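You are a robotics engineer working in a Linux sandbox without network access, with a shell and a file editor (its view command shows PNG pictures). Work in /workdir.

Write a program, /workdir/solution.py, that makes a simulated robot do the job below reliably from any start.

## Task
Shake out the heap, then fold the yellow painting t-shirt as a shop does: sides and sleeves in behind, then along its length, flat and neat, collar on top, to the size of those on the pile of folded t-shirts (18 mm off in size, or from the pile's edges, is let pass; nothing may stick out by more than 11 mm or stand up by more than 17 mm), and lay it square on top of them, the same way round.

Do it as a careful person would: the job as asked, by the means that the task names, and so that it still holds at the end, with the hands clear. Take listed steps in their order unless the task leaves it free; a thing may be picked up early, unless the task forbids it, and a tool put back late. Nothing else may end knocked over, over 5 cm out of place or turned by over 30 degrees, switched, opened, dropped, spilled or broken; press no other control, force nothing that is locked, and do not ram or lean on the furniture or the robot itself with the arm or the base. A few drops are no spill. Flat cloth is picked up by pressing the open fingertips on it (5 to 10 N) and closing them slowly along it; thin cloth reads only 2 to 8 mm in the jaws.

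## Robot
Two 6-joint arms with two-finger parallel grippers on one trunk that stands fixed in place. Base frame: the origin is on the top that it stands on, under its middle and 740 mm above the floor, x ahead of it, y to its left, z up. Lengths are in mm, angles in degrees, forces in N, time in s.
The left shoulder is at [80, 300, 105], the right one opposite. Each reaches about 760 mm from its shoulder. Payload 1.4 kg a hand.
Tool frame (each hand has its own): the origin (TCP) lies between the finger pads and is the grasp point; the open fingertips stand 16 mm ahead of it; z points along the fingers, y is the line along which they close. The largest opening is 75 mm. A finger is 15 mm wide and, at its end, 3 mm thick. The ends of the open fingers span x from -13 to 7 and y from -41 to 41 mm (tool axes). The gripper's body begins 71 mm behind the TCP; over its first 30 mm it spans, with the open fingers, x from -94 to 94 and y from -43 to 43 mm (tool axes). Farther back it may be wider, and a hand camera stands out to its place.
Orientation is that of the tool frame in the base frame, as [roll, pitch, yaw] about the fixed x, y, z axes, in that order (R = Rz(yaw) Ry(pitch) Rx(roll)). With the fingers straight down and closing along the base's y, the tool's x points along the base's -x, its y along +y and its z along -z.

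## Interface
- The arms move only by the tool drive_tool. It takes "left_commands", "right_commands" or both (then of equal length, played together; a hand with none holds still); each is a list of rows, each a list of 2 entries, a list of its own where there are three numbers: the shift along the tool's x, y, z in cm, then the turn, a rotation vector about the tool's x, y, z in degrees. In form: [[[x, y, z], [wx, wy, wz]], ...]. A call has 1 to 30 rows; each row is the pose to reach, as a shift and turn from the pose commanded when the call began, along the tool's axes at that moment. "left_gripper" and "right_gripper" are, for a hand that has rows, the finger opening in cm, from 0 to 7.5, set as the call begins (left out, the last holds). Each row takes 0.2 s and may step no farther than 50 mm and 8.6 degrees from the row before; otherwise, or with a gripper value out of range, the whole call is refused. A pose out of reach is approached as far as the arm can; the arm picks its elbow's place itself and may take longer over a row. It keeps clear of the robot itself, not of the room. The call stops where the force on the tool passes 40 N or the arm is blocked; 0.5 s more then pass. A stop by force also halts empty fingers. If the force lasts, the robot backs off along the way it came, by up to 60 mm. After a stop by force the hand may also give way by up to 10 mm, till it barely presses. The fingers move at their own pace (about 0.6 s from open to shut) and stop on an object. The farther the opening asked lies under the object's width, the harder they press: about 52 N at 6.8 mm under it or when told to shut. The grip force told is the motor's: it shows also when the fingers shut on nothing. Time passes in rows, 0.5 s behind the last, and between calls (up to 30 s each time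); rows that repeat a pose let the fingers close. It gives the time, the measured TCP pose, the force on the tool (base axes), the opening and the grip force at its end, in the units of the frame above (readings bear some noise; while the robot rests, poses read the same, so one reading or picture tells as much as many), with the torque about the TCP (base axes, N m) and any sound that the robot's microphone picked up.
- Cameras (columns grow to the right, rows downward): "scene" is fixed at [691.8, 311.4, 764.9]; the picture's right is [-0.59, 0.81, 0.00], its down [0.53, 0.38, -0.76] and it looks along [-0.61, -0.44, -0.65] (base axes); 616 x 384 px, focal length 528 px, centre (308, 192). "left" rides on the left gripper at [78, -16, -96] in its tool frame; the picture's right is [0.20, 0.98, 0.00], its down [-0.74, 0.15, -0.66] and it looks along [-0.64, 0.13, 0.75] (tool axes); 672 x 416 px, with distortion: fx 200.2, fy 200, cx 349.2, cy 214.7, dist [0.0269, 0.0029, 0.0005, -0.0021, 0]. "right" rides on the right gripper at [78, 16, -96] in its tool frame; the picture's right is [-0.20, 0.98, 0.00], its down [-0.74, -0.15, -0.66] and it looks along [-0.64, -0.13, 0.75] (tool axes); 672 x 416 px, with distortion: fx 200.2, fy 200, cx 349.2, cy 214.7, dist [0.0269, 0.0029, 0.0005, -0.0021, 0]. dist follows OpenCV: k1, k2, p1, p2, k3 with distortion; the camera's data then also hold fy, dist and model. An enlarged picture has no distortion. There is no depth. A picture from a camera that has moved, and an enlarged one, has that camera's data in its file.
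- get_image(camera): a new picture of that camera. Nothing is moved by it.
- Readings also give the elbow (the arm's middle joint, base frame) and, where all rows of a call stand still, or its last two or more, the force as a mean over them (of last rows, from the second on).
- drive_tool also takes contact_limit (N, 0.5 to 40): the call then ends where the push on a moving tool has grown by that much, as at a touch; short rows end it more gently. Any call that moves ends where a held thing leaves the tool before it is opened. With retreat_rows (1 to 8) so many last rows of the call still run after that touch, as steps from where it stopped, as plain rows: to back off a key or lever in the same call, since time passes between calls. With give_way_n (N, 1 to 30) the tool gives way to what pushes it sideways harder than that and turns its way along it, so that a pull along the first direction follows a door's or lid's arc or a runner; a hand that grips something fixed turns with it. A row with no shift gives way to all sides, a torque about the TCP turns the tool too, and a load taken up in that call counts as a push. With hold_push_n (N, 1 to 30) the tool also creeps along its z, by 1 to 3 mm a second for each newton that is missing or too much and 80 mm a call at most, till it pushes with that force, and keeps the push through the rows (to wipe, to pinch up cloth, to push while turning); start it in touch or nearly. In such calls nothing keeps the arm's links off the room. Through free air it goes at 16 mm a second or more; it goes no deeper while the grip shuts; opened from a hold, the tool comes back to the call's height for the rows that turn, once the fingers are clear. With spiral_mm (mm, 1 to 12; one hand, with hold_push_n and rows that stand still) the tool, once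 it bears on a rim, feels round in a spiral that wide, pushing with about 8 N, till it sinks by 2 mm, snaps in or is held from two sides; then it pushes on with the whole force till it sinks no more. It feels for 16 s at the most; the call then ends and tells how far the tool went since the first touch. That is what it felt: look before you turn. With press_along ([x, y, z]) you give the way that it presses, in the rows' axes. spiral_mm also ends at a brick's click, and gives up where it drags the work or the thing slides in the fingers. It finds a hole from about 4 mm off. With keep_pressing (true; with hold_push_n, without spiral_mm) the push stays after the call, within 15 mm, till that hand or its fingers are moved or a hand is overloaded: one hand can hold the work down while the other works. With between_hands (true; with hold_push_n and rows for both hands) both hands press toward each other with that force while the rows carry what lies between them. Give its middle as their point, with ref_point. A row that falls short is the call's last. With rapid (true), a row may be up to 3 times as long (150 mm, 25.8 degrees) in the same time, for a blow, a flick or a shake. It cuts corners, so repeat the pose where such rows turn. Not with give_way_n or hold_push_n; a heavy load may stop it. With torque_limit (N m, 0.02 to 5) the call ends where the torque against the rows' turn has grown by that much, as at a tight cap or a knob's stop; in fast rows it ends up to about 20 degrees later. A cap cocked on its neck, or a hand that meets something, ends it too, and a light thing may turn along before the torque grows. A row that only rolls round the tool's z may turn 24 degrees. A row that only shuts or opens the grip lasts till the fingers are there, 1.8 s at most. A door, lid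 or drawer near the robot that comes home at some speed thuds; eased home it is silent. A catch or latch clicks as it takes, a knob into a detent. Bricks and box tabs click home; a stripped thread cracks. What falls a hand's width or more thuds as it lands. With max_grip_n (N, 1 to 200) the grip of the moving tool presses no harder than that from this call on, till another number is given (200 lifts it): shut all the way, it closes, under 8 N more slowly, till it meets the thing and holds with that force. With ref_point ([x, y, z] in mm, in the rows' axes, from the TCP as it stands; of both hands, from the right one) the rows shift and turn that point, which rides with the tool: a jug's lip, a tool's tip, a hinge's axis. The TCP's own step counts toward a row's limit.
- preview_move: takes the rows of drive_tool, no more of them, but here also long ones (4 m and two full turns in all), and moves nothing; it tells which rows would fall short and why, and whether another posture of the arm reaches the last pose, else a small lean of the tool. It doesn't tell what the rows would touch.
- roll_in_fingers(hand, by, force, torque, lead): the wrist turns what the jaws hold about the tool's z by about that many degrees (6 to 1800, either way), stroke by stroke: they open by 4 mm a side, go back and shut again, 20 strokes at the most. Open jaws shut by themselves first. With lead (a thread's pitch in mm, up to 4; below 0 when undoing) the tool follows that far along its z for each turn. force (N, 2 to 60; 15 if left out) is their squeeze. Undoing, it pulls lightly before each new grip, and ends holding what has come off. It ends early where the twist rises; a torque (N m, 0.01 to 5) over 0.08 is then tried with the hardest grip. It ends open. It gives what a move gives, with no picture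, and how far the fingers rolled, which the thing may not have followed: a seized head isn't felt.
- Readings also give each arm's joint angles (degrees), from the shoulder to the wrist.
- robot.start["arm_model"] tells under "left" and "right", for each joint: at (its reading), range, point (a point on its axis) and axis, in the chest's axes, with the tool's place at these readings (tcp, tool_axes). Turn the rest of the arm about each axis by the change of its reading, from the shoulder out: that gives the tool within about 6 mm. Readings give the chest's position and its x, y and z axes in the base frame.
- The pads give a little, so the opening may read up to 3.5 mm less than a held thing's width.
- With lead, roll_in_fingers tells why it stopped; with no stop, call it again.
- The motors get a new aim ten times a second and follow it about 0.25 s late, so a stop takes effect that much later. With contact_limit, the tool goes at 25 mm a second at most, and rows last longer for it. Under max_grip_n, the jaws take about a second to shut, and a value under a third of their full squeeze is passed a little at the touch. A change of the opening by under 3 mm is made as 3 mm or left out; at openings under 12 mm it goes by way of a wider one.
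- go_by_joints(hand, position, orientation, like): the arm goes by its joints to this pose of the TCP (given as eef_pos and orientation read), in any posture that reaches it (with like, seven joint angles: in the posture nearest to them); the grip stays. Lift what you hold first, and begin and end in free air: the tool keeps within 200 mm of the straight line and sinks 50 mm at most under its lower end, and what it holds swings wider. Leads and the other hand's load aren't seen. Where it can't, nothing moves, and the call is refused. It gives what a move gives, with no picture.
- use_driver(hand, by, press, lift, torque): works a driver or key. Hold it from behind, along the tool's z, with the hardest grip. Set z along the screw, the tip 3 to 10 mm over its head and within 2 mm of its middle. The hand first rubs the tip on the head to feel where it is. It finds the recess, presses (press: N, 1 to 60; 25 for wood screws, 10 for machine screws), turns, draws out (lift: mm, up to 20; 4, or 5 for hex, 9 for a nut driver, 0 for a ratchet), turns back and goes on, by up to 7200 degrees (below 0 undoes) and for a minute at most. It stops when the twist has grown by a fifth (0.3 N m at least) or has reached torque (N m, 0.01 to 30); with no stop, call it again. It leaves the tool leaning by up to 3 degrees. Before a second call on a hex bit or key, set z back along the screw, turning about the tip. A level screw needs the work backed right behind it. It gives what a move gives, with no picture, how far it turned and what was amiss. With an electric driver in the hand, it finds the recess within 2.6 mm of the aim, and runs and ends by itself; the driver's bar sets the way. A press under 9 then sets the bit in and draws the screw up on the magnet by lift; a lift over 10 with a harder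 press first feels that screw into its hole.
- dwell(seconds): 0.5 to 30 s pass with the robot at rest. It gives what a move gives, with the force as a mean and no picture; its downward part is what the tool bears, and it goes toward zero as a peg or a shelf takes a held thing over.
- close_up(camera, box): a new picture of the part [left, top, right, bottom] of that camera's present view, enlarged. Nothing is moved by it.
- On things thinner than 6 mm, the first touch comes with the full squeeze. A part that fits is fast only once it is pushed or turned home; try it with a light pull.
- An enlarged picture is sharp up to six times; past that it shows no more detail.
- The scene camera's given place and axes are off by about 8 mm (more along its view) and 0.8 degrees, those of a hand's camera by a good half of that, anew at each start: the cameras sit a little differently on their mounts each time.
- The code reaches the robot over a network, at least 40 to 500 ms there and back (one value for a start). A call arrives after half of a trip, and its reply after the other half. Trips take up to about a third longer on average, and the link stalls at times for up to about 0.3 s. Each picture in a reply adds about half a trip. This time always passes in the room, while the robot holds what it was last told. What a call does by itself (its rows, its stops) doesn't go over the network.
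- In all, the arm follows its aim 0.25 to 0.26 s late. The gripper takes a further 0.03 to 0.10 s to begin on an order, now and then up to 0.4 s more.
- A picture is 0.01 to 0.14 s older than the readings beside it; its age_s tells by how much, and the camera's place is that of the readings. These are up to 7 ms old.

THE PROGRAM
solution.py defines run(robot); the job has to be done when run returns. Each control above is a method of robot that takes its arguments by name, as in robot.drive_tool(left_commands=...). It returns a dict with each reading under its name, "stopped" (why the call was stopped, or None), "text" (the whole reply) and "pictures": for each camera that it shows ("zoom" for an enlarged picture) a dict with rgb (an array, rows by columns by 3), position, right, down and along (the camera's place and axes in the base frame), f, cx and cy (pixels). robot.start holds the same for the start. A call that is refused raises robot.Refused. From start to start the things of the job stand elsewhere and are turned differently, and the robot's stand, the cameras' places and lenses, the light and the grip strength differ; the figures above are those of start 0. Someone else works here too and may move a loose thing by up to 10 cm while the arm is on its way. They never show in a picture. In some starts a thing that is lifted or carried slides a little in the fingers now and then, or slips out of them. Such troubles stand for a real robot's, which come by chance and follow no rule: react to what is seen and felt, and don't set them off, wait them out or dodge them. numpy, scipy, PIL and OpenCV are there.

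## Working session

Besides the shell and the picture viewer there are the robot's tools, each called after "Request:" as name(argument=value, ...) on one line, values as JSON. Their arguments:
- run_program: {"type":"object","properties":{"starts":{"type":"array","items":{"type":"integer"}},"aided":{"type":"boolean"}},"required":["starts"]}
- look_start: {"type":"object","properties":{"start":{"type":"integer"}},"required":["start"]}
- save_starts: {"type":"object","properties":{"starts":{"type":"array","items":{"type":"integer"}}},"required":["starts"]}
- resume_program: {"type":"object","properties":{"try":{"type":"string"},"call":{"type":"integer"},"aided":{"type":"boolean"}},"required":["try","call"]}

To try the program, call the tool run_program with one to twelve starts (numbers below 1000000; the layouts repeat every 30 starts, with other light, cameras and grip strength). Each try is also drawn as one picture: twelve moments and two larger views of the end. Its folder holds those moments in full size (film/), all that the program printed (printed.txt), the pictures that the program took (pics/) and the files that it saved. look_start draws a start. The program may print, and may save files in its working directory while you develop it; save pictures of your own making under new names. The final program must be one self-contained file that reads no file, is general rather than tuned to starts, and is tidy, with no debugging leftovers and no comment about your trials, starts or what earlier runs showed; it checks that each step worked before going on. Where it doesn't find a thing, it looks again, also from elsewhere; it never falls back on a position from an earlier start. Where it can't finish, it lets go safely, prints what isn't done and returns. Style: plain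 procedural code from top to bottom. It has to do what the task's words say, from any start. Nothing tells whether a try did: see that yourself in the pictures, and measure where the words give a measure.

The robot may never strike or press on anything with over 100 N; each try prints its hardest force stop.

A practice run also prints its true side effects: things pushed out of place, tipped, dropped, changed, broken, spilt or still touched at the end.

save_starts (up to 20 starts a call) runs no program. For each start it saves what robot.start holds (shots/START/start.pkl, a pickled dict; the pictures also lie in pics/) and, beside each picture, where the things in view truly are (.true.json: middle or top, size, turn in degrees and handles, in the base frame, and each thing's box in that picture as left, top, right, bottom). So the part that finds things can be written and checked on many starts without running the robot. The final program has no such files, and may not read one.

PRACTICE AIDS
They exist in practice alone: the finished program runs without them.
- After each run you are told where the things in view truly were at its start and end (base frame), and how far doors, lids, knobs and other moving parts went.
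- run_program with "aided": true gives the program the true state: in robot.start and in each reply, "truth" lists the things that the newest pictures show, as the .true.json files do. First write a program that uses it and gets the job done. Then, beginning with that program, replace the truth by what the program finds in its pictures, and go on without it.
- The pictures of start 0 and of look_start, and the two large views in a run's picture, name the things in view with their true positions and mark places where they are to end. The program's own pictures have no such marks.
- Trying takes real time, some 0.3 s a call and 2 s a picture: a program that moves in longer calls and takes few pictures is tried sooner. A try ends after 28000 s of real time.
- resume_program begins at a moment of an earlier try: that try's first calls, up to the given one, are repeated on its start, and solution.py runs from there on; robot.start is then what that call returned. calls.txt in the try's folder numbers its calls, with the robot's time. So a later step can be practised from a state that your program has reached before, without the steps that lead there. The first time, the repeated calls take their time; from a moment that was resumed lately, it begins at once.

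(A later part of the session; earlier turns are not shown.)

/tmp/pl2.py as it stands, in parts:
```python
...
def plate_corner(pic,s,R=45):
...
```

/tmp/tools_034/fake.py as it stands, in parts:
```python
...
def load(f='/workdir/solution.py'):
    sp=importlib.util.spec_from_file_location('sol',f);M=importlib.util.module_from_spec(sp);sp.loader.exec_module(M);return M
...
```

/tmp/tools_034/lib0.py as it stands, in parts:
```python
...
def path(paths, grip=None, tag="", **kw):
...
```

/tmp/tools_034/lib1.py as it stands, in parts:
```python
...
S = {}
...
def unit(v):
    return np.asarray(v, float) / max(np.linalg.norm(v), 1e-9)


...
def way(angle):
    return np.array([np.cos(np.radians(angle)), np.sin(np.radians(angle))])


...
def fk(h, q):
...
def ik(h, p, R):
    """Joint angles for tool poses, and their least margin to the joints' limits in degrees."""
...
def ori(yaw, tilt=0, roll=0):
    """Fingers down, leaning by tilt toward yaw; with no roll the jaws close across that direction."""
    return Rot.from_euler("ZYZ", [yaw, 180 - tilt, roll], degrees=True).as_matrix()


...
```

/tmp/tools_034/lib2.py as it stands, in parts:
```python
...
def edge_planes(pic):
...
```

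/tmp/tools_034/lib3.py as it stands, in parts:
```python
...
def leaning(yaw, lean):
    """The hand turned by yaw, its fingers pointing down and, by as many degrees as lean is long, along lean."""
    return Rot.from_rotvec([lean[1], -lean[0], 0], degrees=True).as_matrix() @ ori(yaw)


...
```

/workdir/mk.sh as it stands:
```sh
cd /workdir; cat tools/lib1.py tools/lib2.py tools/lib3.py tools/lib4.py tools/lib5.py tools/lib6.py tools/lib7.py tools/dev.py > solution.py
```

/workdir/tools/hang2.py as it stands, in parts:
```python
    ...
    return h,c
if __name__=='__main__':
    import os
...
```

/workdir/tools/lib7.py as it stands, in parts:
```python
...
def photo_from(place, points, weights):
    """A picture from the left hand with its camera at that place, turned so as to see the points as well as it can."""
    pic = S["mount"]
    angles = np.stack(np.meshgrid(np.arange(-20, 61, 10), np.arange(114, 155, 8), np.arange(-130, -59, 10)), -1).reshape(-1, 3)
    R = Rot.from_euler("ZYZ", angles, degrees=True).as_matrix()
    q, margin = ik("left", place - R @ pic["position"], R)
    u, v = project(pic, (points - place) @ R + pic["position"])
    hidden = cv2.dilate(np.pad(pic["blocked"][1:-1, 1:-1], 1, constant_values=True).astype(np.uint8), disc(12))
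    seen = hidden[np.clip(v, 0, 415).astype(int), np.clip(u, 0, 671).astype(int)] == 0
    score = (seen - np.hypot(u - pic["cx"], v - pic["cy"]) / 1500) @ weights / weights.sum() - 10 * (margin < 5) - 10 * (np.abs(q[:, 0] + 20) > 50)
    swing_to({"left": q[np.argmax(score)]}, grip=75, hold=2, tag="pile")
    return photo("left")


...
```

```bash
cd /workdir; sh mk.sh; cat > /tmp/c1.py <<'E'
import sys,glob,cv2,numpy as np,pickle
sys.path.insert(0,'/tmp');from pl2 import *
np.set_printoptions(linewidth=200,precision=1,suppress=True)
for d in sorted(glob.glob('/workdir/runs/035_*')):
    data,arm,off,edges=pickle.load(open(d+'/cal.pk','rb'))
    for h in M.HANDS:
        print(d[-8:],h,np.degrees(off[h]))
        s=''
        for name,hh,raw,pic,q,pose in data:
            if hh!=h: continue
            r=[plate_corner(pic,k) for k in (1,-1)]
            s+=' | %s '%name+' '.join('%s%s'%('LR'[i],np.int32(np.round(e))) for i,(e,qq) in enumerate(r) if qq>.3)
        print('   ',s)
data=pickle.load(open('/workdir/runs/035_start150/cal.pk','rb'))[0]
ims=[cv2.resize(a[2]['rgb'][...,::-1],(448,277)) for a in data if a[1]=='left'][:9]
cv2.imwrite('/workdir/view/a.png',np.vstack([np.hstack(ims[i:i+3]) for i in (0,3,6)]))
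E
python3 /tmp/c1.py
```

```text
start150 left [-0.1 -3.4 -0.9  0.8 -0.4  0.1]
     | ov L[22  2] R[20 14] | close L[16  4] R[16 18] | p300_-125 L[8 6] R[4 8] | p220_-120 L[8 6] | p200_50 L[ 8 10] | p280_80 L[ 6 10] | p480_88  | p480_-115  | p380_-125 L[10  4] R[  8 -16] | ov L[20  2] R[20 14]
start150 right [ 0.4 -3.3  1.8 -1.7 -0.3 -0.5]
     | ov L[10 -4] R[12  0] | close R[12  0] | p300_-125 L[  0 -26] R[  4 -14] | p220_-120 L[  2 -28] R[  2 -16] | p200_50 R[4 0] | p280_80 R[ 8 -2] | p480_88  | p480_-115  | p380_-125 R[  6 -12] | ov L[12 -8] R[12 -2]
start158 left [-0.1 -3.4 -0.6  2.5  0.5 -0.4]
     | ov L[16  2] R[14  8] | close L[12  4] | p300_-125 L[ 8 10] R[0 6] | p220_-120 L[ 8 10] R[4 6] | p200_50 L[ 4 10] | p280_80 L[4 8] | p480_88  | p480_-115  | p380_-125 L[8 8] | ov L[16  4] R[16 12]
start158 right [-0.1 -1.7 -0.6 -1.4  0.1  0.2]
     | ov L[ 6 -2] R[6 0] | close R[6 0] | p300_-125 R[ 2 -8] | p220_-120 L[-2 -6] R[  2 -10] | p200_50 R[0 0] | p280_80 R[2 0] | p480_88  | p480_-115  | p380_-125 R[ 0 -8] | ov L[ 8 -2] R[8 0]
start163 left [-0.8 -0.5 -3.1  1.3 -0.3 -0.4]
     | ov L[20 -4] R[18  2] | close L[18 -2] R[16  8] | p300_-125 L[6 6] | p220_-120 L[4 8] | p200_50 L[12  2] | p280_80 L[16  4] | p480_88  | p480_-115  | p380_-125 L[6 6] | ov L[20 -2] R[18  2]
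start163 right [-0.8  1.1 -3.1 -0.7 -0.1  0.2]
     | ov L[  6 -10] R[ 6 -2] | close L[  6 -16] R[ 6 -4] | p300_-125 R[2 8] | p220_-120 R[2 6] | p200_50 R[ 6 -8] | p280_80 R[ 4 -8] | p480_88  | p480_-115  | p380_-125 R[0 6] | ov L[  8 -12] R[ 8 -4]
start165 left [ 0.4  1.5  0.9 -1.   0.  -0.3]
     | ov L[-6 -4] R[-8 -8] | close L[-8 -2] | p300_-125 L[ 4 -8] R[  2 -10] | p220_-120 L[  2 -10] R[  0 -16] | p200_50 L[-4 -2] | p280_80 L[-6 -2] | p480_88  | p480_-115  | p380_-125 L[ 4 -8] R[ 4 -8] | ov L[-6 -2] R[-8 -6]
start165 right [-0.4  4.7 -0.7 -3.  -0.3  0.2]
     | ov L[  2 -10] R[ 2 -8] | close R[  2 -12] | p300_-125 L[-6 20] R[-2 20] | p220_-120 R[-2 20] | p200_50 R[ 8 -6] | p280_80 R[  4 -10] | p480_88 R[  2 -10] | p480_-115 R[ 0 16] | p380_-125 R[-2 16] | ov L[ 2 -8] R[ 2 -8]
start166 left [-0.7 -1.3 -2.3 -0.9  0.   0.3]
     | ov L[12 -2] R[12  4] | close L[ 8 -2] R[6 6] | p300_-125 L[8 2] R[ 2 -4] | p220_-120 L[8 2] R[ 6 -6] | p200_50 L[2 4] | p280_80 L[2 2] | p480_88  | p480_-115  | p380_-125 L[6 0] R[  0 -34] | ov L[12 -2] R[10  4]
start166 right [ 0.3 -0.7  0.4  1.3 -0.1  0.3]
     | ov L[10 -6] R[10  0] | close R[8 0] | p300_-125 L[ 0 -4] R[6 4] | p220_-120 R[2 2] | p200_50 R[ 6 -2] | p280_80 R[ 6 -4] | p480_88  | p480_-115  | p380_-125 R[8 2] | ov L[10 -6] R[10  0]
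start167 left [ 0.9  1.7  2.6  0.2 -0.4 -0. ]
     | ov L[-8  2] R[-10 -10] | close L[-6  0] | p300_-125 L[-6 -2] R[-14 -14] | p220_-120 L[-8 -4] R[-12 -18] | p200_50 L[-2 -8] | p280_80 L[-2 -6] | p480_88  | p480_-115  | p380_-125 L[-6  0] | ov L[-8  4] R[-8 -8]
start167 right [-0.9  2.  -3.4 -3.1 -0.3  0. ]
     | ov L[-2  4] R[0 2] | close R[0 0] | p300_-125 L[ 0 10] R[4 0] | p220_-120 R[4 0] | p200_50 R[0 0] | p280_80 R[4 0] | p480_88  | p480_-115  | p380_-125 R[ 2 -2] | ov L[0 4] R[0 2]
start169 left [-0.1 -2.  -0.5 -0.5 -0.2  0. ]
     | ov L[ 2 -6] R[ 2 -4] | close L[ 0 -6] | p300_-125 L[8 8] R[ 2 -2] | p220_-120 L[8 8] R[ 4 -4] | p200_50 L[-6 -2] | p280_80 L[-4 -6] | p480_88  | p480_-115  | p380_-125 L[6 6] R[  0 -32] | ov L[ 4 -4] R[ 2 -4]
start169 right [-0.2  1.1 -0.8  1.5 -0.3 -0.1]
     | ov L[4 4] R[6 4] | close L[ 4 -4] R[6 2] | p300_-125 R[4 0] | p220_-120 R[4 0] | p200_50 R[4 4] | p280_80 R[8 2] | p480_88  | p480_-115  | p380_-125 R[4 0] | ov L[6 2] R[6 2]
start172 left [ 0.4  0.8  0.2  0.2 -0.3 -0.5]
     | ov L[-10   0] R[-14 -14] | close L[-8  0] | p300_-125 L[-8  6] R[ -8 -10] | p220_-120 L[-4  4] R[ -6 -14] | p200_50 L[-6 -8] | p280_80 L[-6 -8] | p480_88  | p480_-115  | p380_-125 L[-10   6] | ov L[-12   0] R[-14 -14]
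start172 right [ 1.   3.   1.9  3.6  0.2 -0.2]
     | ov L[-8 12] R[-8  0] | close R[-6  0] | p300_-125 L[-6 14] R[-2  8] | p220_-120 L[-4 16] R[-2 10] | p200_50 R[0 8] | p280_80 R[0 6] | p480_88  | p480_-115  | p380_-125 R[-2  6] | ov L[-8 10] R[-6 -2]
```

View /workdir/view/a.png

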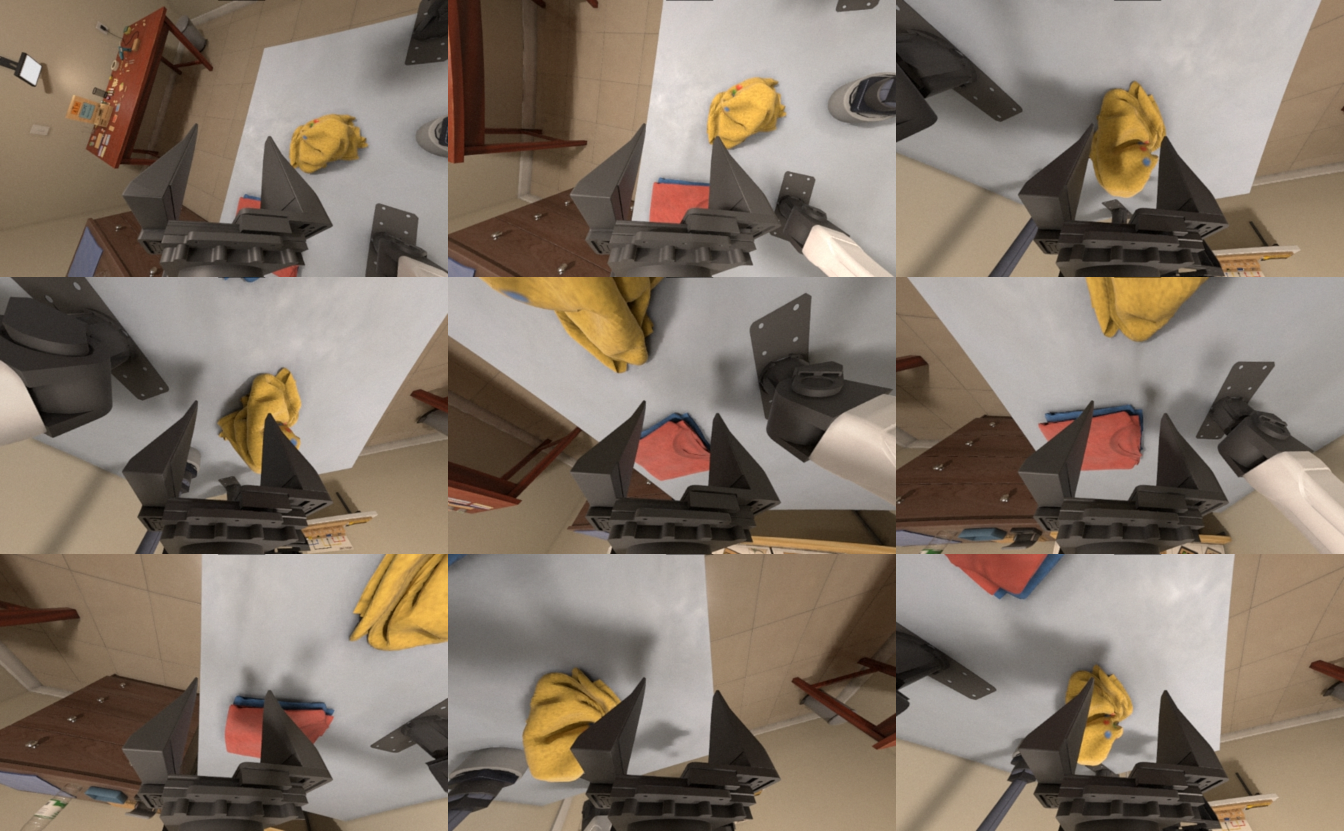

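```bash
cd /workdir; cat > /tmp/c2.py <<'E'
import sys,glob,cv2,numpy as np,pickle,os
sys.path.insert(0,'/tmp');from pl2 import *
from scipy.spatial.transform import Rotation as Rot
np.set_printoptions(linewidth=200,precision=1,suppress=True)
if not os.path.exists('/tmp/obs.pk'):
  A=[]
  for d in sorted(glob.glob('/workdir/runs/035_*')):
    data,arm,off,edges=pickle.load(open(d+'/cal.pk','rb'))
    M.S['arm']=arm
    for h in M.HANDS:
        V=[]
        for name,hh,raw,pic,q,pose in data:
            if hh!=h: continue
            rays=[]
            for s in (1,-1):
                e,qq=plate_corner(pic,s)
                if qq>.3: rays.append((np.array([95,s*200,3.]),pic['axes'].T@M.unit(np.r_[e+[95,s*200],3]-pic['position'])))
            V.append(dict(name=name,q=q,pose=pose,pos=raw['position'],axes=raw['axes'],ref=pic['axes'],rays=rays,edges=M.edge_planes(raw)))
        A.append(dict(d=d[-3:],h=h,arm=arm,V=V,off=off[h],edges=edges[h]))
  pickle.dump(A,open('/tmp/obs.pk','wb'))
A=pickle.load(open('/tmp/obs.pk','rb'))
def basis(h,q,c):
    p,R,ax,pt=M.fk(h,q)
    mass=p-90*R[:,2]
    tq=np.einsum('ij,ij->i',ax,np.cross(mass-pt,[0,0,-1.]))
    W=np.c_[ax.T,R,np.zeros((3,3))]  # rotation
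    T=np.c_[np.cross(ax,p-pt).T,np.zeros((3,3)),R]
    return W,T,tq,p
def system(a,c,use=None):
    M.S['arm']=a['arm'];h=a['h'];J=[];r=[];K=[];tag=[]
    for n,v in enumerate(a['V']):
        if use is not None and n not in use: continue
        W,T,tq,p=basis(h,v['q'],c)
        w=Rot.from_matrix(v['ref']@v['axes'].T).as_rotvec()
        sig=np.radians(.25)
        J+=list(W/sig);r+=list(w/sig);K+=list(W[:,:6]*tq/sig);tag+=[0]*3
        lever=v['pos']-v['pose'][0]
        Tc=T+np.c_[np.cross(W[:,:6].T,lever).T,np.zeros((3,6))]
        for P,ray in v['rays']:
            d=v['ref']@ray;dist=np.linalg.norm(P-v['pos'])
            e1=M.unit(np.cross(d,[0,0,1.]));e2=np.cross(d,e1);sg=1+dist*.003
            for e in(e1,e2):
                J.append(e@Tc/sg);r.append(e@(P-v['pos'])/sg);K.append((e@Tc)[:6]*tq/sg);tag.append(sg)
    return np.array(J),np.array(r),np.array(K),np.array(tag)
prior=np.r_[np.radians([1.5,2,2,3,3,3]),np.radians([.4]*3),[3]*3]
def fit(a,c,use=None):
    J,r,K,tag=system(a,c,use);r=r-K@c;w=np.ones(len(r))
    for _ in range(5):
        x=np.linalg.solve(J.T@(J*w[:,None])+np.diag(prior**-2.),J.T@(w*r));res=r-J@x;w=1/(1+(res/3)**2)
    return x,res,tag,J,K,w
if __name__=='__main__':
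  c=np.zeros(6)
  for it in range(4):
    H=np.eye(6)*1e6;g=-H@c
    for a in A:
        x,res,tag,J,K,w=fit(a,c)
        P=np.linalg.inv(J.T@(J*w[:,None])+np.diag(prior**-2.));KJ=K.T@(J*w[:,None])
        H+=K.T@(K*w[:,None])-KJ@P@KJ.T;g+=K.T@(w*res)
    c=c+np.linalg.solve(H,g);print('c deg/100mm',(np.degrees(c)*1000).round(1)/10,np.degrees(np.sqrt(np.diag(np.linalg.inv(H))))*1000)
  pickle.dump(c,open('/tmp/c.pk','wb'))
  for a in A:
    x,res,tag,*_=fit(a,c);h=a['h'];s=1 if h=='left' else -1
    out=''
    for p,R in [((480,150,16),M.ori(0)),((130,150,16),M.ori(0)),((330,170,16),M.ori(-s*90)),((330,170,16),M.ori(s*70)),((370,90,16),M.leaning(s*20,-55*M.way(s*110)))]:
        q=M.ik(h,np.array(p)*[1.,s,1],R)[0];W,T,tq,_=basis(h,q,c);out+=str(T[:,:6]@(x[:6]+c*tq))
    print(a['d'],h[0],np.degrees(x[:6]),'mt',x[9:],'rms rot %.2f mm %.1f'%(.25*res[tag==0].std(),np.median(np.abs(res*tag)[tag>0])*1.48),out)
E
python3 /tmp/c2.py
```

```text
c deg/100mm [0.  0.1 0.2 0.2 0.  0.2] [57.3  0.3  1.8  1.1  1.4  2.4]
c deg/100mm [0.  0.2 0.2 0.2 0.  0.2] [57.3  0.3  1.8  1.1  1.4  2.4]
c deg/100mm [0.  0.2 0.2 0.2 0.  0.2] [57.3  0.3  1.8  1.1  1.4  2.4]
c deg/100mm [0.  0.2 0.2 0.2 0.  0.2] [57.3  0.3  1.8  1.1  1.4  2.4]
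150 l [ 0.3 -3.6  1.2 -2.2 -0.8 -0.4] mt [ 4.  -0.9 -0.9] rms rot 0.11 mm 2.1 [ 5.3 -6.5 14.6][ 0.3 -5.4  2.2][ 2.2 -6.   8.2][ 2.2 -4.8  9.4][-1.8 -2.8 15.3]
150 r [ 1.  -1.9 -1.6 -1.   1.8 -1.3] mt [-0.4 -3.9  0.7] rms rot 0.15 mm 2.1 [10.   5.1 12.5][10.2  8.6  7. ][13.3  8.1 12.3][11.4  3.6 10.4][11.   5.1 10.6]
158 l [ 0.5 -3.2  0.8 -2.3 -0.5 -2. ] mt [ 1.3 -0.2  0.2] rms rot 0.12 mm 1.3 [ 6.6 -6.1 12.4][ 2.  -5.6  2.1][ 5.3 -7.2  7.5][ 3.1 -5.   8.4][-0.1 -3.1 12.8]
158 r [ 0.1 -1.5 -0.3 -1.2 -0.6 -1.2] mt [-2.2 -1.5 -0.5] rms rot 0.08 mm 1.1 [4.7 3.4 4.6][2.2 5.2 2.4][4.6 5.2 3.6][3.6 3.4 4.7][2.  1.7 7. ]
163 l [-0.7 -1.6  0.1 -0.1 -3.  -1.4] mt [ 0.4  4.1 -4.1] rms rot 0.09 mm 1.1 [-1.  -1.9  5.8][-5.3 -2.8  3.4][-2.8 -3.5  1.9][-3.3 -4.1  5.8][-4.4  0.7  9.1]
163 r [-1.  -0.6 -0.   0.6 -3.  -0.7] mt [3.9 2.1 0.3] rms rot 0.09 mm 1.0 [-3.9 -0.6 -0.6][-6.8  0.3  1.8][-5.7  0.4 -2.1][-5.5  2.1  1.6][-5.8 -2.4  3.6]
165 l [ 0.2 -0.4  0.8 -0.   1.   0.9] mt [-0.6 -3.7 -0.9] rms rot 0.11 mm 1.5 [-4.3  2.2 -6.6][-2.1  5.9 -4.3][-5.3  5.2 -3.8][-5.8  3.8 -5.7][-5.8  1.6 -6.9]
165 r [-0.3  1.3 -1.8  3.9 -0.7 -2.7] mt [9.1 3.  2. ] rms rot 0.08 mm 2.2 [-12.5  -6.9  -6.8][-6.9 -9.6  3.3][-7.3 -5.8 -2.4][-12.3  -3.8  -2.6][ -5.6  -3.3 -10.4]
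166 l [-0.7 -2.5  1.1 -1.1 -2.2  1. ] mt [-2.  -0.5 -0.6] rms rot 0.07 mm 1.5 [ 1.1 -2.4  7.4][-3.7 -3.3  1. ][-3.5 -1.7  2.5][-1.1 -2.7  5.3][-4.3  0.9 11.1]
166 r [ 0.3 -1.7  0.4 -0.6  0.5  1.3] mt [ 3.4 -0.8 -4.3] rms rot 0.06 mm 0.9 [0.6 2.2 4. ][0.5 0.7 0.2][-1.   0.2  3.2][0.1 0.2 2.3][-1.4  1.1  4. ]
167 l [ 1.   0.3  0.1  0.1  2.6 -0.3] mt [-2.   2.6  1.3] rms rot 0.09 mm 1.5 [-3.7  1.6 -9.7][ 1.2  6.9 -4.6][-1.5  4.2 -3.7][-4.7  4.3 -7.7][ -3.3  -0.5 -12.2]
167 r [-1.  -0.   0.1  0.8 -3.3 -3.1] mt [-4.6  1.8  0.3] rms rot 0.09 mm 0.8 [-6.2 -2.7 -5.5][-8.9 -2.9  0.1][-6.3 -0.4 -5.8][-9.7  1.4 -1.6][-8.6 -3.8 -1.6]
169 l [ 0.1 -2.6  1.7 -2.3 -0.4  0.8] mt [-7.7 -1.4  0.6] rms rot 0.07 mm 1.5 [ 3.4 -3.4  5.4][-0.5 -2.1 -2.3][-0.9 -1.6  1.9][ 0.1 -1.6  2.5][-3.9 -0.5  7.6]
169 r [-0.5 -0.5 -0.6  1.1 -0.9  1.2] mt [-1.3 -2.5 -1. ] rms rot 0.10 mm 0.9 [-3.2 -1.3 -0. ][-2.5 -0.4  2.2][-4.  -1.8  0.6][-2.2 -0.6  1.3][-1.7 -1.4  1.5]
172 l [ 0.2 -0.2  1.1 -1.2  0.2 -0.4] mt [-6.9  1.8  3.3] rms rot 0.08 mm 1.4 [ -1.8  -0.4 -10.1][-2.2  3.1 -6. ][-3.1  1.4 -7. ][-4.7  0.9 -7.4][-6.4  0.5 -7.1]
172 r [ 0.5  0.7 -0.1  1.3  1.8  3. ] mt [-1.1 -2.3  0.7] rms rot 0.11 mm 2.0 [ -7.7  -2.  -10.6][-2.1 -7.2 -3.9][-8.  -7.  -4.8][-6.2 -4.9 -8.1][ -5.2  -0.3 -11.4]
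```

```bash
cd /workdir; for s in 150 158 163 166 169 165 167 172; do echo == $s; grep -h "^press" runs/034_start$s/log.txt | head -9 | cut -c1-190; done
```

```text
== 150
press t=23.1/36 | l [310 140  23] e[ 2  1 -8]/1 tilt3 F[ 4 -1 21] o45.8 g0 c407 
press t=44.4/213 | l [322 156  20] e[ 1  1 -5]/1 tilt4 F[ 2  0 10] o35.9 g0 | r [ 383 -153   21] e[ 1  0 -6]/0 tilt4 F[ 0  0 10] o35.9 g0 c165 
press t=69.8/391 | l [267 130  18] e[ 0  0 -3]/0 tilt4 F[ 2 -1 10] o35.9 g0 | r [ 272 -154   17] e[ 0  0 -2]/0 tilt7 F[1 1 8] o36.1 g0 c89 
press t=99.4/541 | l [124 137  18] e[ 0  1 -3]/0 tilt4 F[ 0  1 11] o35.6 g0 | r [454 154  16] e[-4 -2 -4]/1 tilt32 F[-6 -6  1] o35.9 g0 c102 
press t=129.5/690 | l [394  84  21] e[ 0  0 -3]/0 tilt3 F[-3  1  2] o24.4 g0 c368 
press t=143.4/720 | l [267  97  22] e[ 1 -1 -4]/1 tilt4 F[ 0 -1 10] o24.2 g0 c297 
press t=156.4/753 | l [219 111  16] e[-1  1 -3]/1 tilt28 F[ 0 -1  5] o35.6 g0 | r [456 138  16] e[-2  0 -4]/1 tilt30 F[3 4 4] o35.6 g0 c75 
press t=185.5/959 | l [439 158  19] e[ 0  0 -4]/1 tilt3 F[ 4 -2  7] o35.9 g0 | r [ 442 -191   20] e[ 0  0 -5]/0 tilt4 F[ 7  2 10] o36.1 g0 c202 
press t=212.6/1125 | l [245 143  18] e[ 0 -1 -3]/0 tilt4 F[-1  1 12] o36.1 g0 | r [ 247 -155   17] e[-1  0 -2]/0 tilt7 F[0 1 8] o35.6 g0 c98 
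== 158
press t=29.0/44 | l [172   9  25] e[  3  -5 -10]/0 tilt4 F[ 1 -1 24] o45.8 g0 c207 
press t=50.5/237 | l [306 160  21] e[ 1  0 -6]/1 tilt4 F[ 3  0 19] o35.8 g0 | r [ 387 -142   22] e[ 0 -1 -6]/0 tilt1 F[ 5  1 16] o35.8 g0 c151 
press t=78.8/453 | l [228 -67  21] e[ 1  0 -6]/1 tilt11 F[ 2 -2 13] o35.8 g0 | r [ 464 -185   21] e[ 2 -1 -6]/1 tilt12 F[2 0 7] o36.2 g0 c69 
press t=110.5/650 | l [ 471 -135   20] e[-5  4 -8]/2 tilt32 F[-6  6  4] o35.8 g0 | r [221 -84  19] e[-5 -5 -6]/3 tilt31 F[-1 -2 15] o35.8 g0 c73 
press t=142.4/887 | l [474 194  17] e[-3  1 -5]/1 tilt29 F[3 0 8] o36.2 g0 | r [245 112  19] e[ 1  0 -4]/1 tilt1 F[1 3 6] o36.2 g0 c67 
press t=171.4/1077 | l [195  43  22] e[ 0 -1 -7]/0 tilt4 F[-4  0 16] o35.8 g0 | r [ 482 -143   21] e[ 1  0 -6]/0 tilt1 F[-8 -3  6] o35.8 g0 c106 
press t=201.0/1310 | l [275 140  18] e[-2  1 -4]/0 tilt5 F[ 2 -3 14] o36.2 g0 | r [ 294 -143   18] e[ 1  0 -3]/0 tilt6 F[ 0  1 10] o36.2 g0 c88 
press t=231.2/1488 | l [142 124  18] e[ 0  2 -3]/1 tilt4 F[ 5  1 20] o35.5 g0 | r [449 164  17] e[-2 -3 -5]/1 tilt34 F[-1  1  4] o35.8 g0 c75 
press t=261.2/1664 | l [268 126  15] e[-2  1 -2]/0 tilt27 F[ 0 -1  4] o35.8 g0 | r [479  96  19] e[-1 -3 -6]/1 tilt27 F[-4 -4  3] o36.2 g0 c80 
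== 163
press t=25.5/42 | l [184  -3  23] e[ 1 -1 -8]/0 tilt3 F[ 1 -4 23] o46.0 g0 c194 
press t=45.2/194 | l [286 146  21] e[ 0  1 -6]/1 tilt2 F[-2  5 14] o35.7 g0 | r [ 343 -132   20] e[ 1 -1 -5]/0 tilt3 F[ 4  2 12] o35.7 g0 c141 
press t=70.5/382 | l [287 200  22] e[ 2  0 -7]/1 tilt4 F[-2 -1  5] o36.1 g0 | r [256 -60  21] e[ 1  1 -6]/0 tilt7 F[-2 -1 17] o36.1 g0 c70 
press t=98.6/523 | l [183 105  21] e[ 0 -1 -6]/0 tilt3 F[0 0 2] o35.7 g0 | r [510 132  24] e[ -6  -5 -13]/3 tilt39 F[-2 -2  8] o36.1 g0 c80 
press t=115.0/578 | l [184 119  18] e[ 2 -1 -3]/0 tilt3 F[-1  1  8] o35.7 g0 | r [470 121  24] e[ -6  -4 -11]/2 tilt30 F[-6 -5  7] o36.5 g0 c75 
press t=143.1/712 | l [402  85  22] e[ 0 -1 -4]/0 tilt3 F[ 2 -4  8] o24.3 g1 c367 
press t=156.5/741 | l [248  97  22] e[ 0 -1 -4]/0 tilt3 F[ 0 -2 12] o23.9 g0 c282 
press t=169.3/770 | l [200  98  20] e[-8 10 -8]/3 tilt34 F[-2  2 17] o35.7 g0 | r [456 145  24] e[ -7  -6 -11]/2 tilt32 F[-6 -6  9] o35.3 g0 c91 
press t=198.8/960 | l [472  81  20] e[ 0 -1 -5]/0 tilt4 F[ 2 -2  7] o35.7 g0 | r [ 459 -220   19] e[ 1  2 -4]/1 tilt4 F[ 5  1 12] o35.3 g0 c133 
== 166
press t=28.3/47 | l [197 -10  22] e[ 1 -1 -7]/0 tilt2 F[ 3 -4 17] o45.8 g0 c199 
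press t=49.7/215 | l [380 132  22] e[ 1  0 -6]/1 tilt3 F[ 3 -2 15] o36.4 g0 | r [ 363 -152   20] e[ 1  0 -5]/1 tilt1 F[ 5  3 12] o36.0 g0 c96 
press t=79.1/456 | l [350 199  21] e[ 0  0 -6]/0 tilt4 F[-1  0 14] o35.3 g0 | r [325 -82  18] e[ 0  0 -3]/1 tilt7 F[2 3 6] o35.7 g0 c100 
press t=113.2/614 | r [376 -98  19] e[ 0  0 -1]/0 tilt1 F[ 0 -1  1] o24.1 g0 c372 
press t=127.5/643 | r [376 -69  19] e[ 0 -1 -1]/0 tilt1 F[-3 -2  2] o24.1 g0 c350 
press t=139.4/675 | l [214  26  21] e[-1  1 -6]/0 tilt12 F[-2  0 18] o35.7 g0 | r [ 320 -170   19] e[ 0  0 -4]/1 tilt10 F[ 2  0 10] o35.7 g0 c83 
press t=176.1/899 | l [443  95  20] e[ 0 -1 -5]/0 tilt3 F[ 3 -4  8] o35.7 g0 | r [ 386 -196   17] e[ 0  0 -2]/0 tilt1 F[3 2 4] o36.4 g0 c77 
press t=207.8/1091 | l [ 400 -172   20] e[-2  4 -8]/1 tilt29 F[-4  5  7] o35.7 g0 | r [ 144 -155   19] e[ 0 -1 -4]/1 tilt2 F[ 1 -2 18] o36.0 g0 c64 
press t=240.1/1281 | l [128  90  20] e[-7  6 -7]/3 tilt33 F[-4  2 23] o36.4 g0 | r [412 162  20] e[-1 -3 -7]/1 tilt28 F[-6 -8  5] o35.7 g0 c121 
== 169
press t=21.7/34 | l [303 148  23] e[ 1  2 -8]/1 tilt2 F[ 3 -1 20] o46.1 g0 c407 
press t=41.7/189 | l [332 153  20] e[ 2  0 -5]/0 tilt2 F[ 3  0 12] o35.6 g0 | r [ 216 -120   19] e[ 1 -1 -4]/1 tilt1 F[ 1 -2 17] o35.6 g0 c183 
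press t=67.7/392 | l [314  33  20] e[ 2  0 -5]/1 tilt2 F[ 0 -4 14] o35.3 g0 | r [ 375 -224   17] e[ 1  1 -2]/0 tilt1 F[ 3 -1  9] o36.0 g0 c92 
press t=96.5/535 | l [124 131  16] e[-5  5 -3]/2 tilt31 F[-4  1 20] o36.0 g0 | r [415 206  26] e[ -4  -4 -13]/2 tilt37 F[-4 -5  8] o35.6 g0 c128 
press t=124.7/696 | l [280 108  16] e[-3  1 -3]/1 tilt29 F[0 1 6] o35.6 g0 | r [506  90  23] e[ -6  -5 -10]/2 tilt31 F[ 1  1 11] o35.6 g0 c75 
press t=153.2/882 | l [427 159  20] e[-1  0 -5]/1 tilt2 F[ 5 -2 12] o36.4 g0 | r [ 423 -227   19] e[-2  0 -4]/0 tilt1 F[1 0 9] o36.0 g0 c241 
press t=177.3/1034 | l [206 150  18] e[ 0 -1 -3]/0 tilt5 F[-2  0 16] o35.6 g0 | r [ 200 -140   18] e[ 0  1 -4]/0 tilt7 F[ 0  2 16] o35.6 g0 c87 
press t=205.4/1187 | l [160 156  19] e[ 1  1 -4]/1 tilt3 F[ 1  1 13] o34.9 g0 c368 
press t=217.7/1239 | r [ 160 -171   17] e[ 1 -2 -2]/0 tilt1 F[ 2  0 15] o34.9 g0 c386 
== 165
press t=34.7/49 | l [164  -8  24] e[ 1 -2 -9]/0 tilt1 F[ 1 -3 22] o45.9 g0 c186 
press t=57.5/225 | l [302 125  20] e[ 1  2 -6]/1 tilt2 F[ 0  1 13] o36.3 g0 | r [ 268 -172   22] e[-1 -3 -7]/1 tilt5 F[ 1 -4 22] o35.7 g0 c160 
press t=90.4/432 | r [235 -50  22] e[ 1  0 -4]/0 tilt5 F[2 2 8] o24.0 g0 c248 
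press t=103.5/465 | l [242 177  19] e[ 1  0 -4]/0 tilt2 F[ 2  1 14] o36.0 g0 | r [211 -72  21] e[ 0  0 -6]/1 tilt5 F[-4  2 22] o36.0 g0 c81 
press t=138.0/672 | l [178  58  20] e[ 1  1 -5]/1 tilt2 F[ 1  3 14] o36.0 g0 | r [532  28  28] e[ -2  -1 -15]/2 tilt28 F[-6 -4 14] o35.7 g0 c116 
press t=170.2/843 | l [222  90  20] e[ 0  1 -5]/1 tilt2 F[ 1  2 15] o36.0 g0 | r [490  75  29] e[ -2  -2 -15]/1 tilt27 F[ 1  1 17] o36.0 g0 c87 
press t=202.8/1046 | l [494 115  18] e[ 1 -1 -3]/0 tilt3 F[-5  2  4] o36.3 g0 | r [ 465 -300   20] e[ 0  0 -5]/0 tilt5 F[6 0 9] o35.7 g0 c285 
press t=233.2/1240 | l [244  64  18] e[ 1  0 -3]/0 tilt2 F[ 0 -2  9] o36.0 g0 | r [ 224 -237   19] e[ 0  0 -4]/0 tilt4 F[-3  3 21] o35.7 g0 c82 
press t=268.1/1421 | l [245 110  18] e[ 0  1 -3]/0 tilt2 F[ 2 -1  8] o33.9 g0 c356 
== 167
press t=25.3/40 | l [167   1  25] e[  2  -3 -10]/0 tilt3 F[ 1 -3 25] o45.9 g0 c209 
press t=45.1/209 | l [256 161  20] e[ 0  3 -5]/1 tilt3 F[ 1  2 16] o35.7 g0 | r [277 -33  20] e[-1 -1 -5]/0 tilt4 F[ 3  2 16] o36.0 g0 c64 
press t=71.9/380 | l [268 151  21] e[ 0  3 -6]/1 tilt7 F[ 1  3 14] o35.4 g0 | r [176 -79  22] e[ 0  3 -7]/1 tilt3 F[-5  1 26] o35.7 g0 c81 
press t=101.8/541 | l [112 111  20] e[ 2 -3 -6]/2 tilt3 F[ 4  5 36] o35.4 g0 | r [437 182  28] e[ -7  -7 -16]/3 tilt36 F[-2 -2  9] o36.0 g0 c71 
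press t=128.6/679 | l [258  98  22] e[-9  9 -9]/4 tilt33 F[-4  2 15] o35.4 g0 | r [497 126  28] e[ -7  -4 -15]/3 tilt35 F[-3 -2  7] o35.7 g0 c79 
press t=156.6/851 | l [367 145  20] e[-1  2 -5]/1 tilt4 F[ 3 -1 10] o36.0 g0 | r [ 428 -214   19] e[-1  0 -4]/1 tilt4 F[5 1 9] o35.7 g0 c223 
press t=180.3/1028 | l [285 219  17] e[-1  2 -2]/1 tilt3 F[-1 -1  5] o36.0 g0 | r [242 -69  21] e[ 0 -1 -6]/1 tilt4 F[ 0  4 17] o36.0 g0 c83 
press t=208.2/1176 | l [197 138  20] e[ 0  2 -5]/1 tilt3 F[ 3  1 14] o33.6 g0 c365 
press t=220.3/1228 | r [ 204 -191   18] e[ 1 -1 -3]/1 tilt3 F[ 1 -1 16] o34.2 g0 c412 
== 172
press t=28.7/43 | l [220 204  16] e[ 0  0 -1]/0 tilt0 F[-1  0  2] o46.1 g0 c414 
press t=42.8/99 | l [164  11  23] e[ 1 -1 -8]/1 tilt1 F[ 2 -4 22] o45.2 g0 c207 
press t=64.7/284 | l [290 170  20] e[ 0  1 -5]/0 tilt1 F[ 1  2 16] o35.7 g0 | r [ 292 -164   19] e[ 0 -1 -4]/0 tilt3 F[0 0 8] o35.9 g0 c208 
press t=92.6/485 | l [303 194  19] e[ 1  1 -4]/0 tilt1 F[ 2  2 13] o36.0 g0 | r [234 -38  19] e[-1  0 -4]/0 tilt3 F[-1  2 11] o36.2 g0 c70 
press t=123.4/631 | l [148  93  18] e[ 0  2 -3]/0 tilt1 F[-1  3 12] o36.0 g0 | r [461 117  26] e[ -3  -3 -12]/2 tilt28 F[-6 -6 11] o36.6 g0 c83 
press t=153.3/835 | l [308 118  19] e[-7  6 -6]/2 tilt33 F[-1  1 10] o35.9 g0 | r [494 100  26] e[ -4  -4 -13]/2 tilt31 F[-6 -6  9] o36.0 g0 c67 
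press t=185.7/997 | l [508 155  19] e[-2  1 -4]/1 tilt3 F[ 8 -4  6] o36.2 g0 | r [196  92  26] e[ -8 -10 -13]/4 tilt35 F[-2 -2 17] o36.4 g0 c85 
press t=218.4/1157 | r [429 -84  20] e[-1  0 -2]/0 tilt4 F[0 1 1] o24.0 g0 c393 
press t=231.6/1188 | l [ 520 -124   22] e[ -7   5 -10]/2 tilt38 F[ 0 -1  7] o36.2 g0 | r [ 326 -228   20] e[ 0  0 -5]/0 tilt14 F[ 0  0 17] o35.4 g0 c90 
```

```bash
cd /workdir; cat > /tmp/c3.py <<'E'
import sys;sys.path.insert(0,'/tmp')
from c2 import *
# focal / centre errors from edges alone
for a in A:
    n=len(a['V']);x=np.zeros(3*n+3)
    for it in range(8):
        Js=[];rs=[]
        for k,v in enumerate(a['V']):
            N,size=v['edges']
            if not len(N): continue
            def m_of(p):
                c=N@v['axes'];c=np.c_[c[:,0]*(1+p[3]),c[:,1]*(1+p[3]),c[:,2]+c[:,0]*p[4]+c[:,1]*p[5]];c/=np.linalg.norm(c,axis=1)[:,None]
                return c@v['ref'].T@Rot.from_rotvec(p[:3]).as_matrix().T
            p=np.r_[x[3*k:3*k+3],x[-3:]];m=m_of(p);near=np.abs(m).argmin(1);i=np.arange(len(m));r=m[i,near]
            Jp=np.array([(m_of(p+1e-5*e)[i,near]-r)/1e-5 for e in np.eye(6)]).T
            sig=(0.002+0.0012/size)*(1+2*.6**it);w=1/sig/(1+(r/sig/2)**2)
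            J=np.zeros((len(m),len(x)));J[:,3*k:3*k+3]=Jp[:,:3];J[:,-3:]=Jp[:,3:]
            Js.append(J*w[:,None]);rs.append(r*w)
        J=np.vstack(Js);r=np.concatenate(rs);H=J.T@J+np.eye(len(x))/.03**2
        x=x-np.linalg.solve(H,J.T@r+x/.03**2)
    print(a['d'],a['h'][0],'f%% cx cy',x[-3:]*[100,200,200],np.sqrt(np.diag(np.linalg.inv(H)))[-3:]*[100,200,200])
E
python3 /tmp/c3.py; for s in 150 172 167; do python3 -c "
import json,glob
for f in sorted(glob.glob('runs/035_start$s/pics/000_*.json')):
    j=json.load(open(f)); print(f,{k:v for k,v in j.items() if k in('f','fy','cx','cy','dist')})
"; done
```

```text
150 l f%% cx cy [-0.5 -0.8  0.4] [0.4 1.  1. ]
150 r f%% cx cy [-0.6  0.   1.2] [0.4 1.  1. ]
158 l f%% cx cy [-0.6 -1.4  0.1] [0.4 0.9 1. ]
158 r f%% cx cy [-0.5 -0.6 -0.3] [0.5 1.  1. ]
163 l f%% cx cy [-0.8 -2.   1.2] [0.4 1.  1.1]
163 r f%% cx cy [-0.2  0.2  0.1] [0.4 0.9 0.9]
165 l f%% cx cy [-0.9 -0.9  1.1] [0.4 0.8 1. ]
165 r f%% cx cy [-0.1  0.2  0.5] [0.4 0.9 1. ]
166 l f%% cx cy [-0.7 -0.8 -1.2] [0.4 0.9 1. ]
166 r f%% cx cy [-0.5  0.1  0.7] [0.4 0.9 0.9]
167 l f%% cx cy [-0.5 -2.   1.7] [0.4 1.  1. ]
167 r f%% cx cy [-0.3  0.8 -0.3] [0.4 0.9 0.9]
169 l f%% cx cy [-0.  -0.   0.1] [0.4 0.9 1. ]
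169 r f%% cx cy [-0.5  0.2  0.5] [0.4 0.9 0.9]
172 l f%% cx cy [-1.  -1.5  0.1] [0.4 0.9 1.1]
172 r f%% cx cy [-0.4  0.2  2.2] [0.4 0.9 0.9]
runs/035_start150/pics/000_left.json {'f': 200.2, 'cx': 349.2, 'cy': 214.7, 'fy': 200.0, 'dist': [0.0269, 0.0029, 0.0005, -0.0021, 0]}
runs/035_start150/pics/000_right.json {'f': 200.2, 'cx': 349.2, 'cy': 214.7, 'fy': 200.0, 'dist': [0.0269, 0.0029, 0.0005, -0.0021, 0]}
runs/035_start150/pics/000_scene.json {'f': 527.5, 'cx': 308.0, 'cy': 192.0}
runs/035_start172/pics/000_left.json {'f': 200.2, 'cx': 349.2, 'cy': 214.7, 'fy': 200.0, 'dist': [0.0269, 0.0029, 0.0005, -0.0021, 0]}
runs/035_start172/pics/000_right.json {'f': 200.2, 'cx': 349.2, 'cy': 214.7, 'fy': 200.0, 'dist': [0.0269, 0.0029, 0.0005, -0.0021, 0]}
runs/035_start172/pics/000_scene.json {'f': 527.5, 'cx': 308.0, 'cy': 192.0}
runs/035_start167/pics/000_left.json {'f': 200.2, 'cx': 349.2, 'cy': 214.7, 'fy': 200.0, 'dist': [0.0269, 0.0029, 0.0005, -0.0021, 0]}
runs/035_start167/pics/000_right.json {'f': 200.2, 'cx': 349.2, 'cy': 214.7, 'fy': 200.0, 'dist': [0.0269, 0.0029, 0.0005, -0.0021, 0]}
runs/035_start167/pics/000_scene.json {'f': 527.5, 'cx': 308.0, 'cy': 192.0}
```

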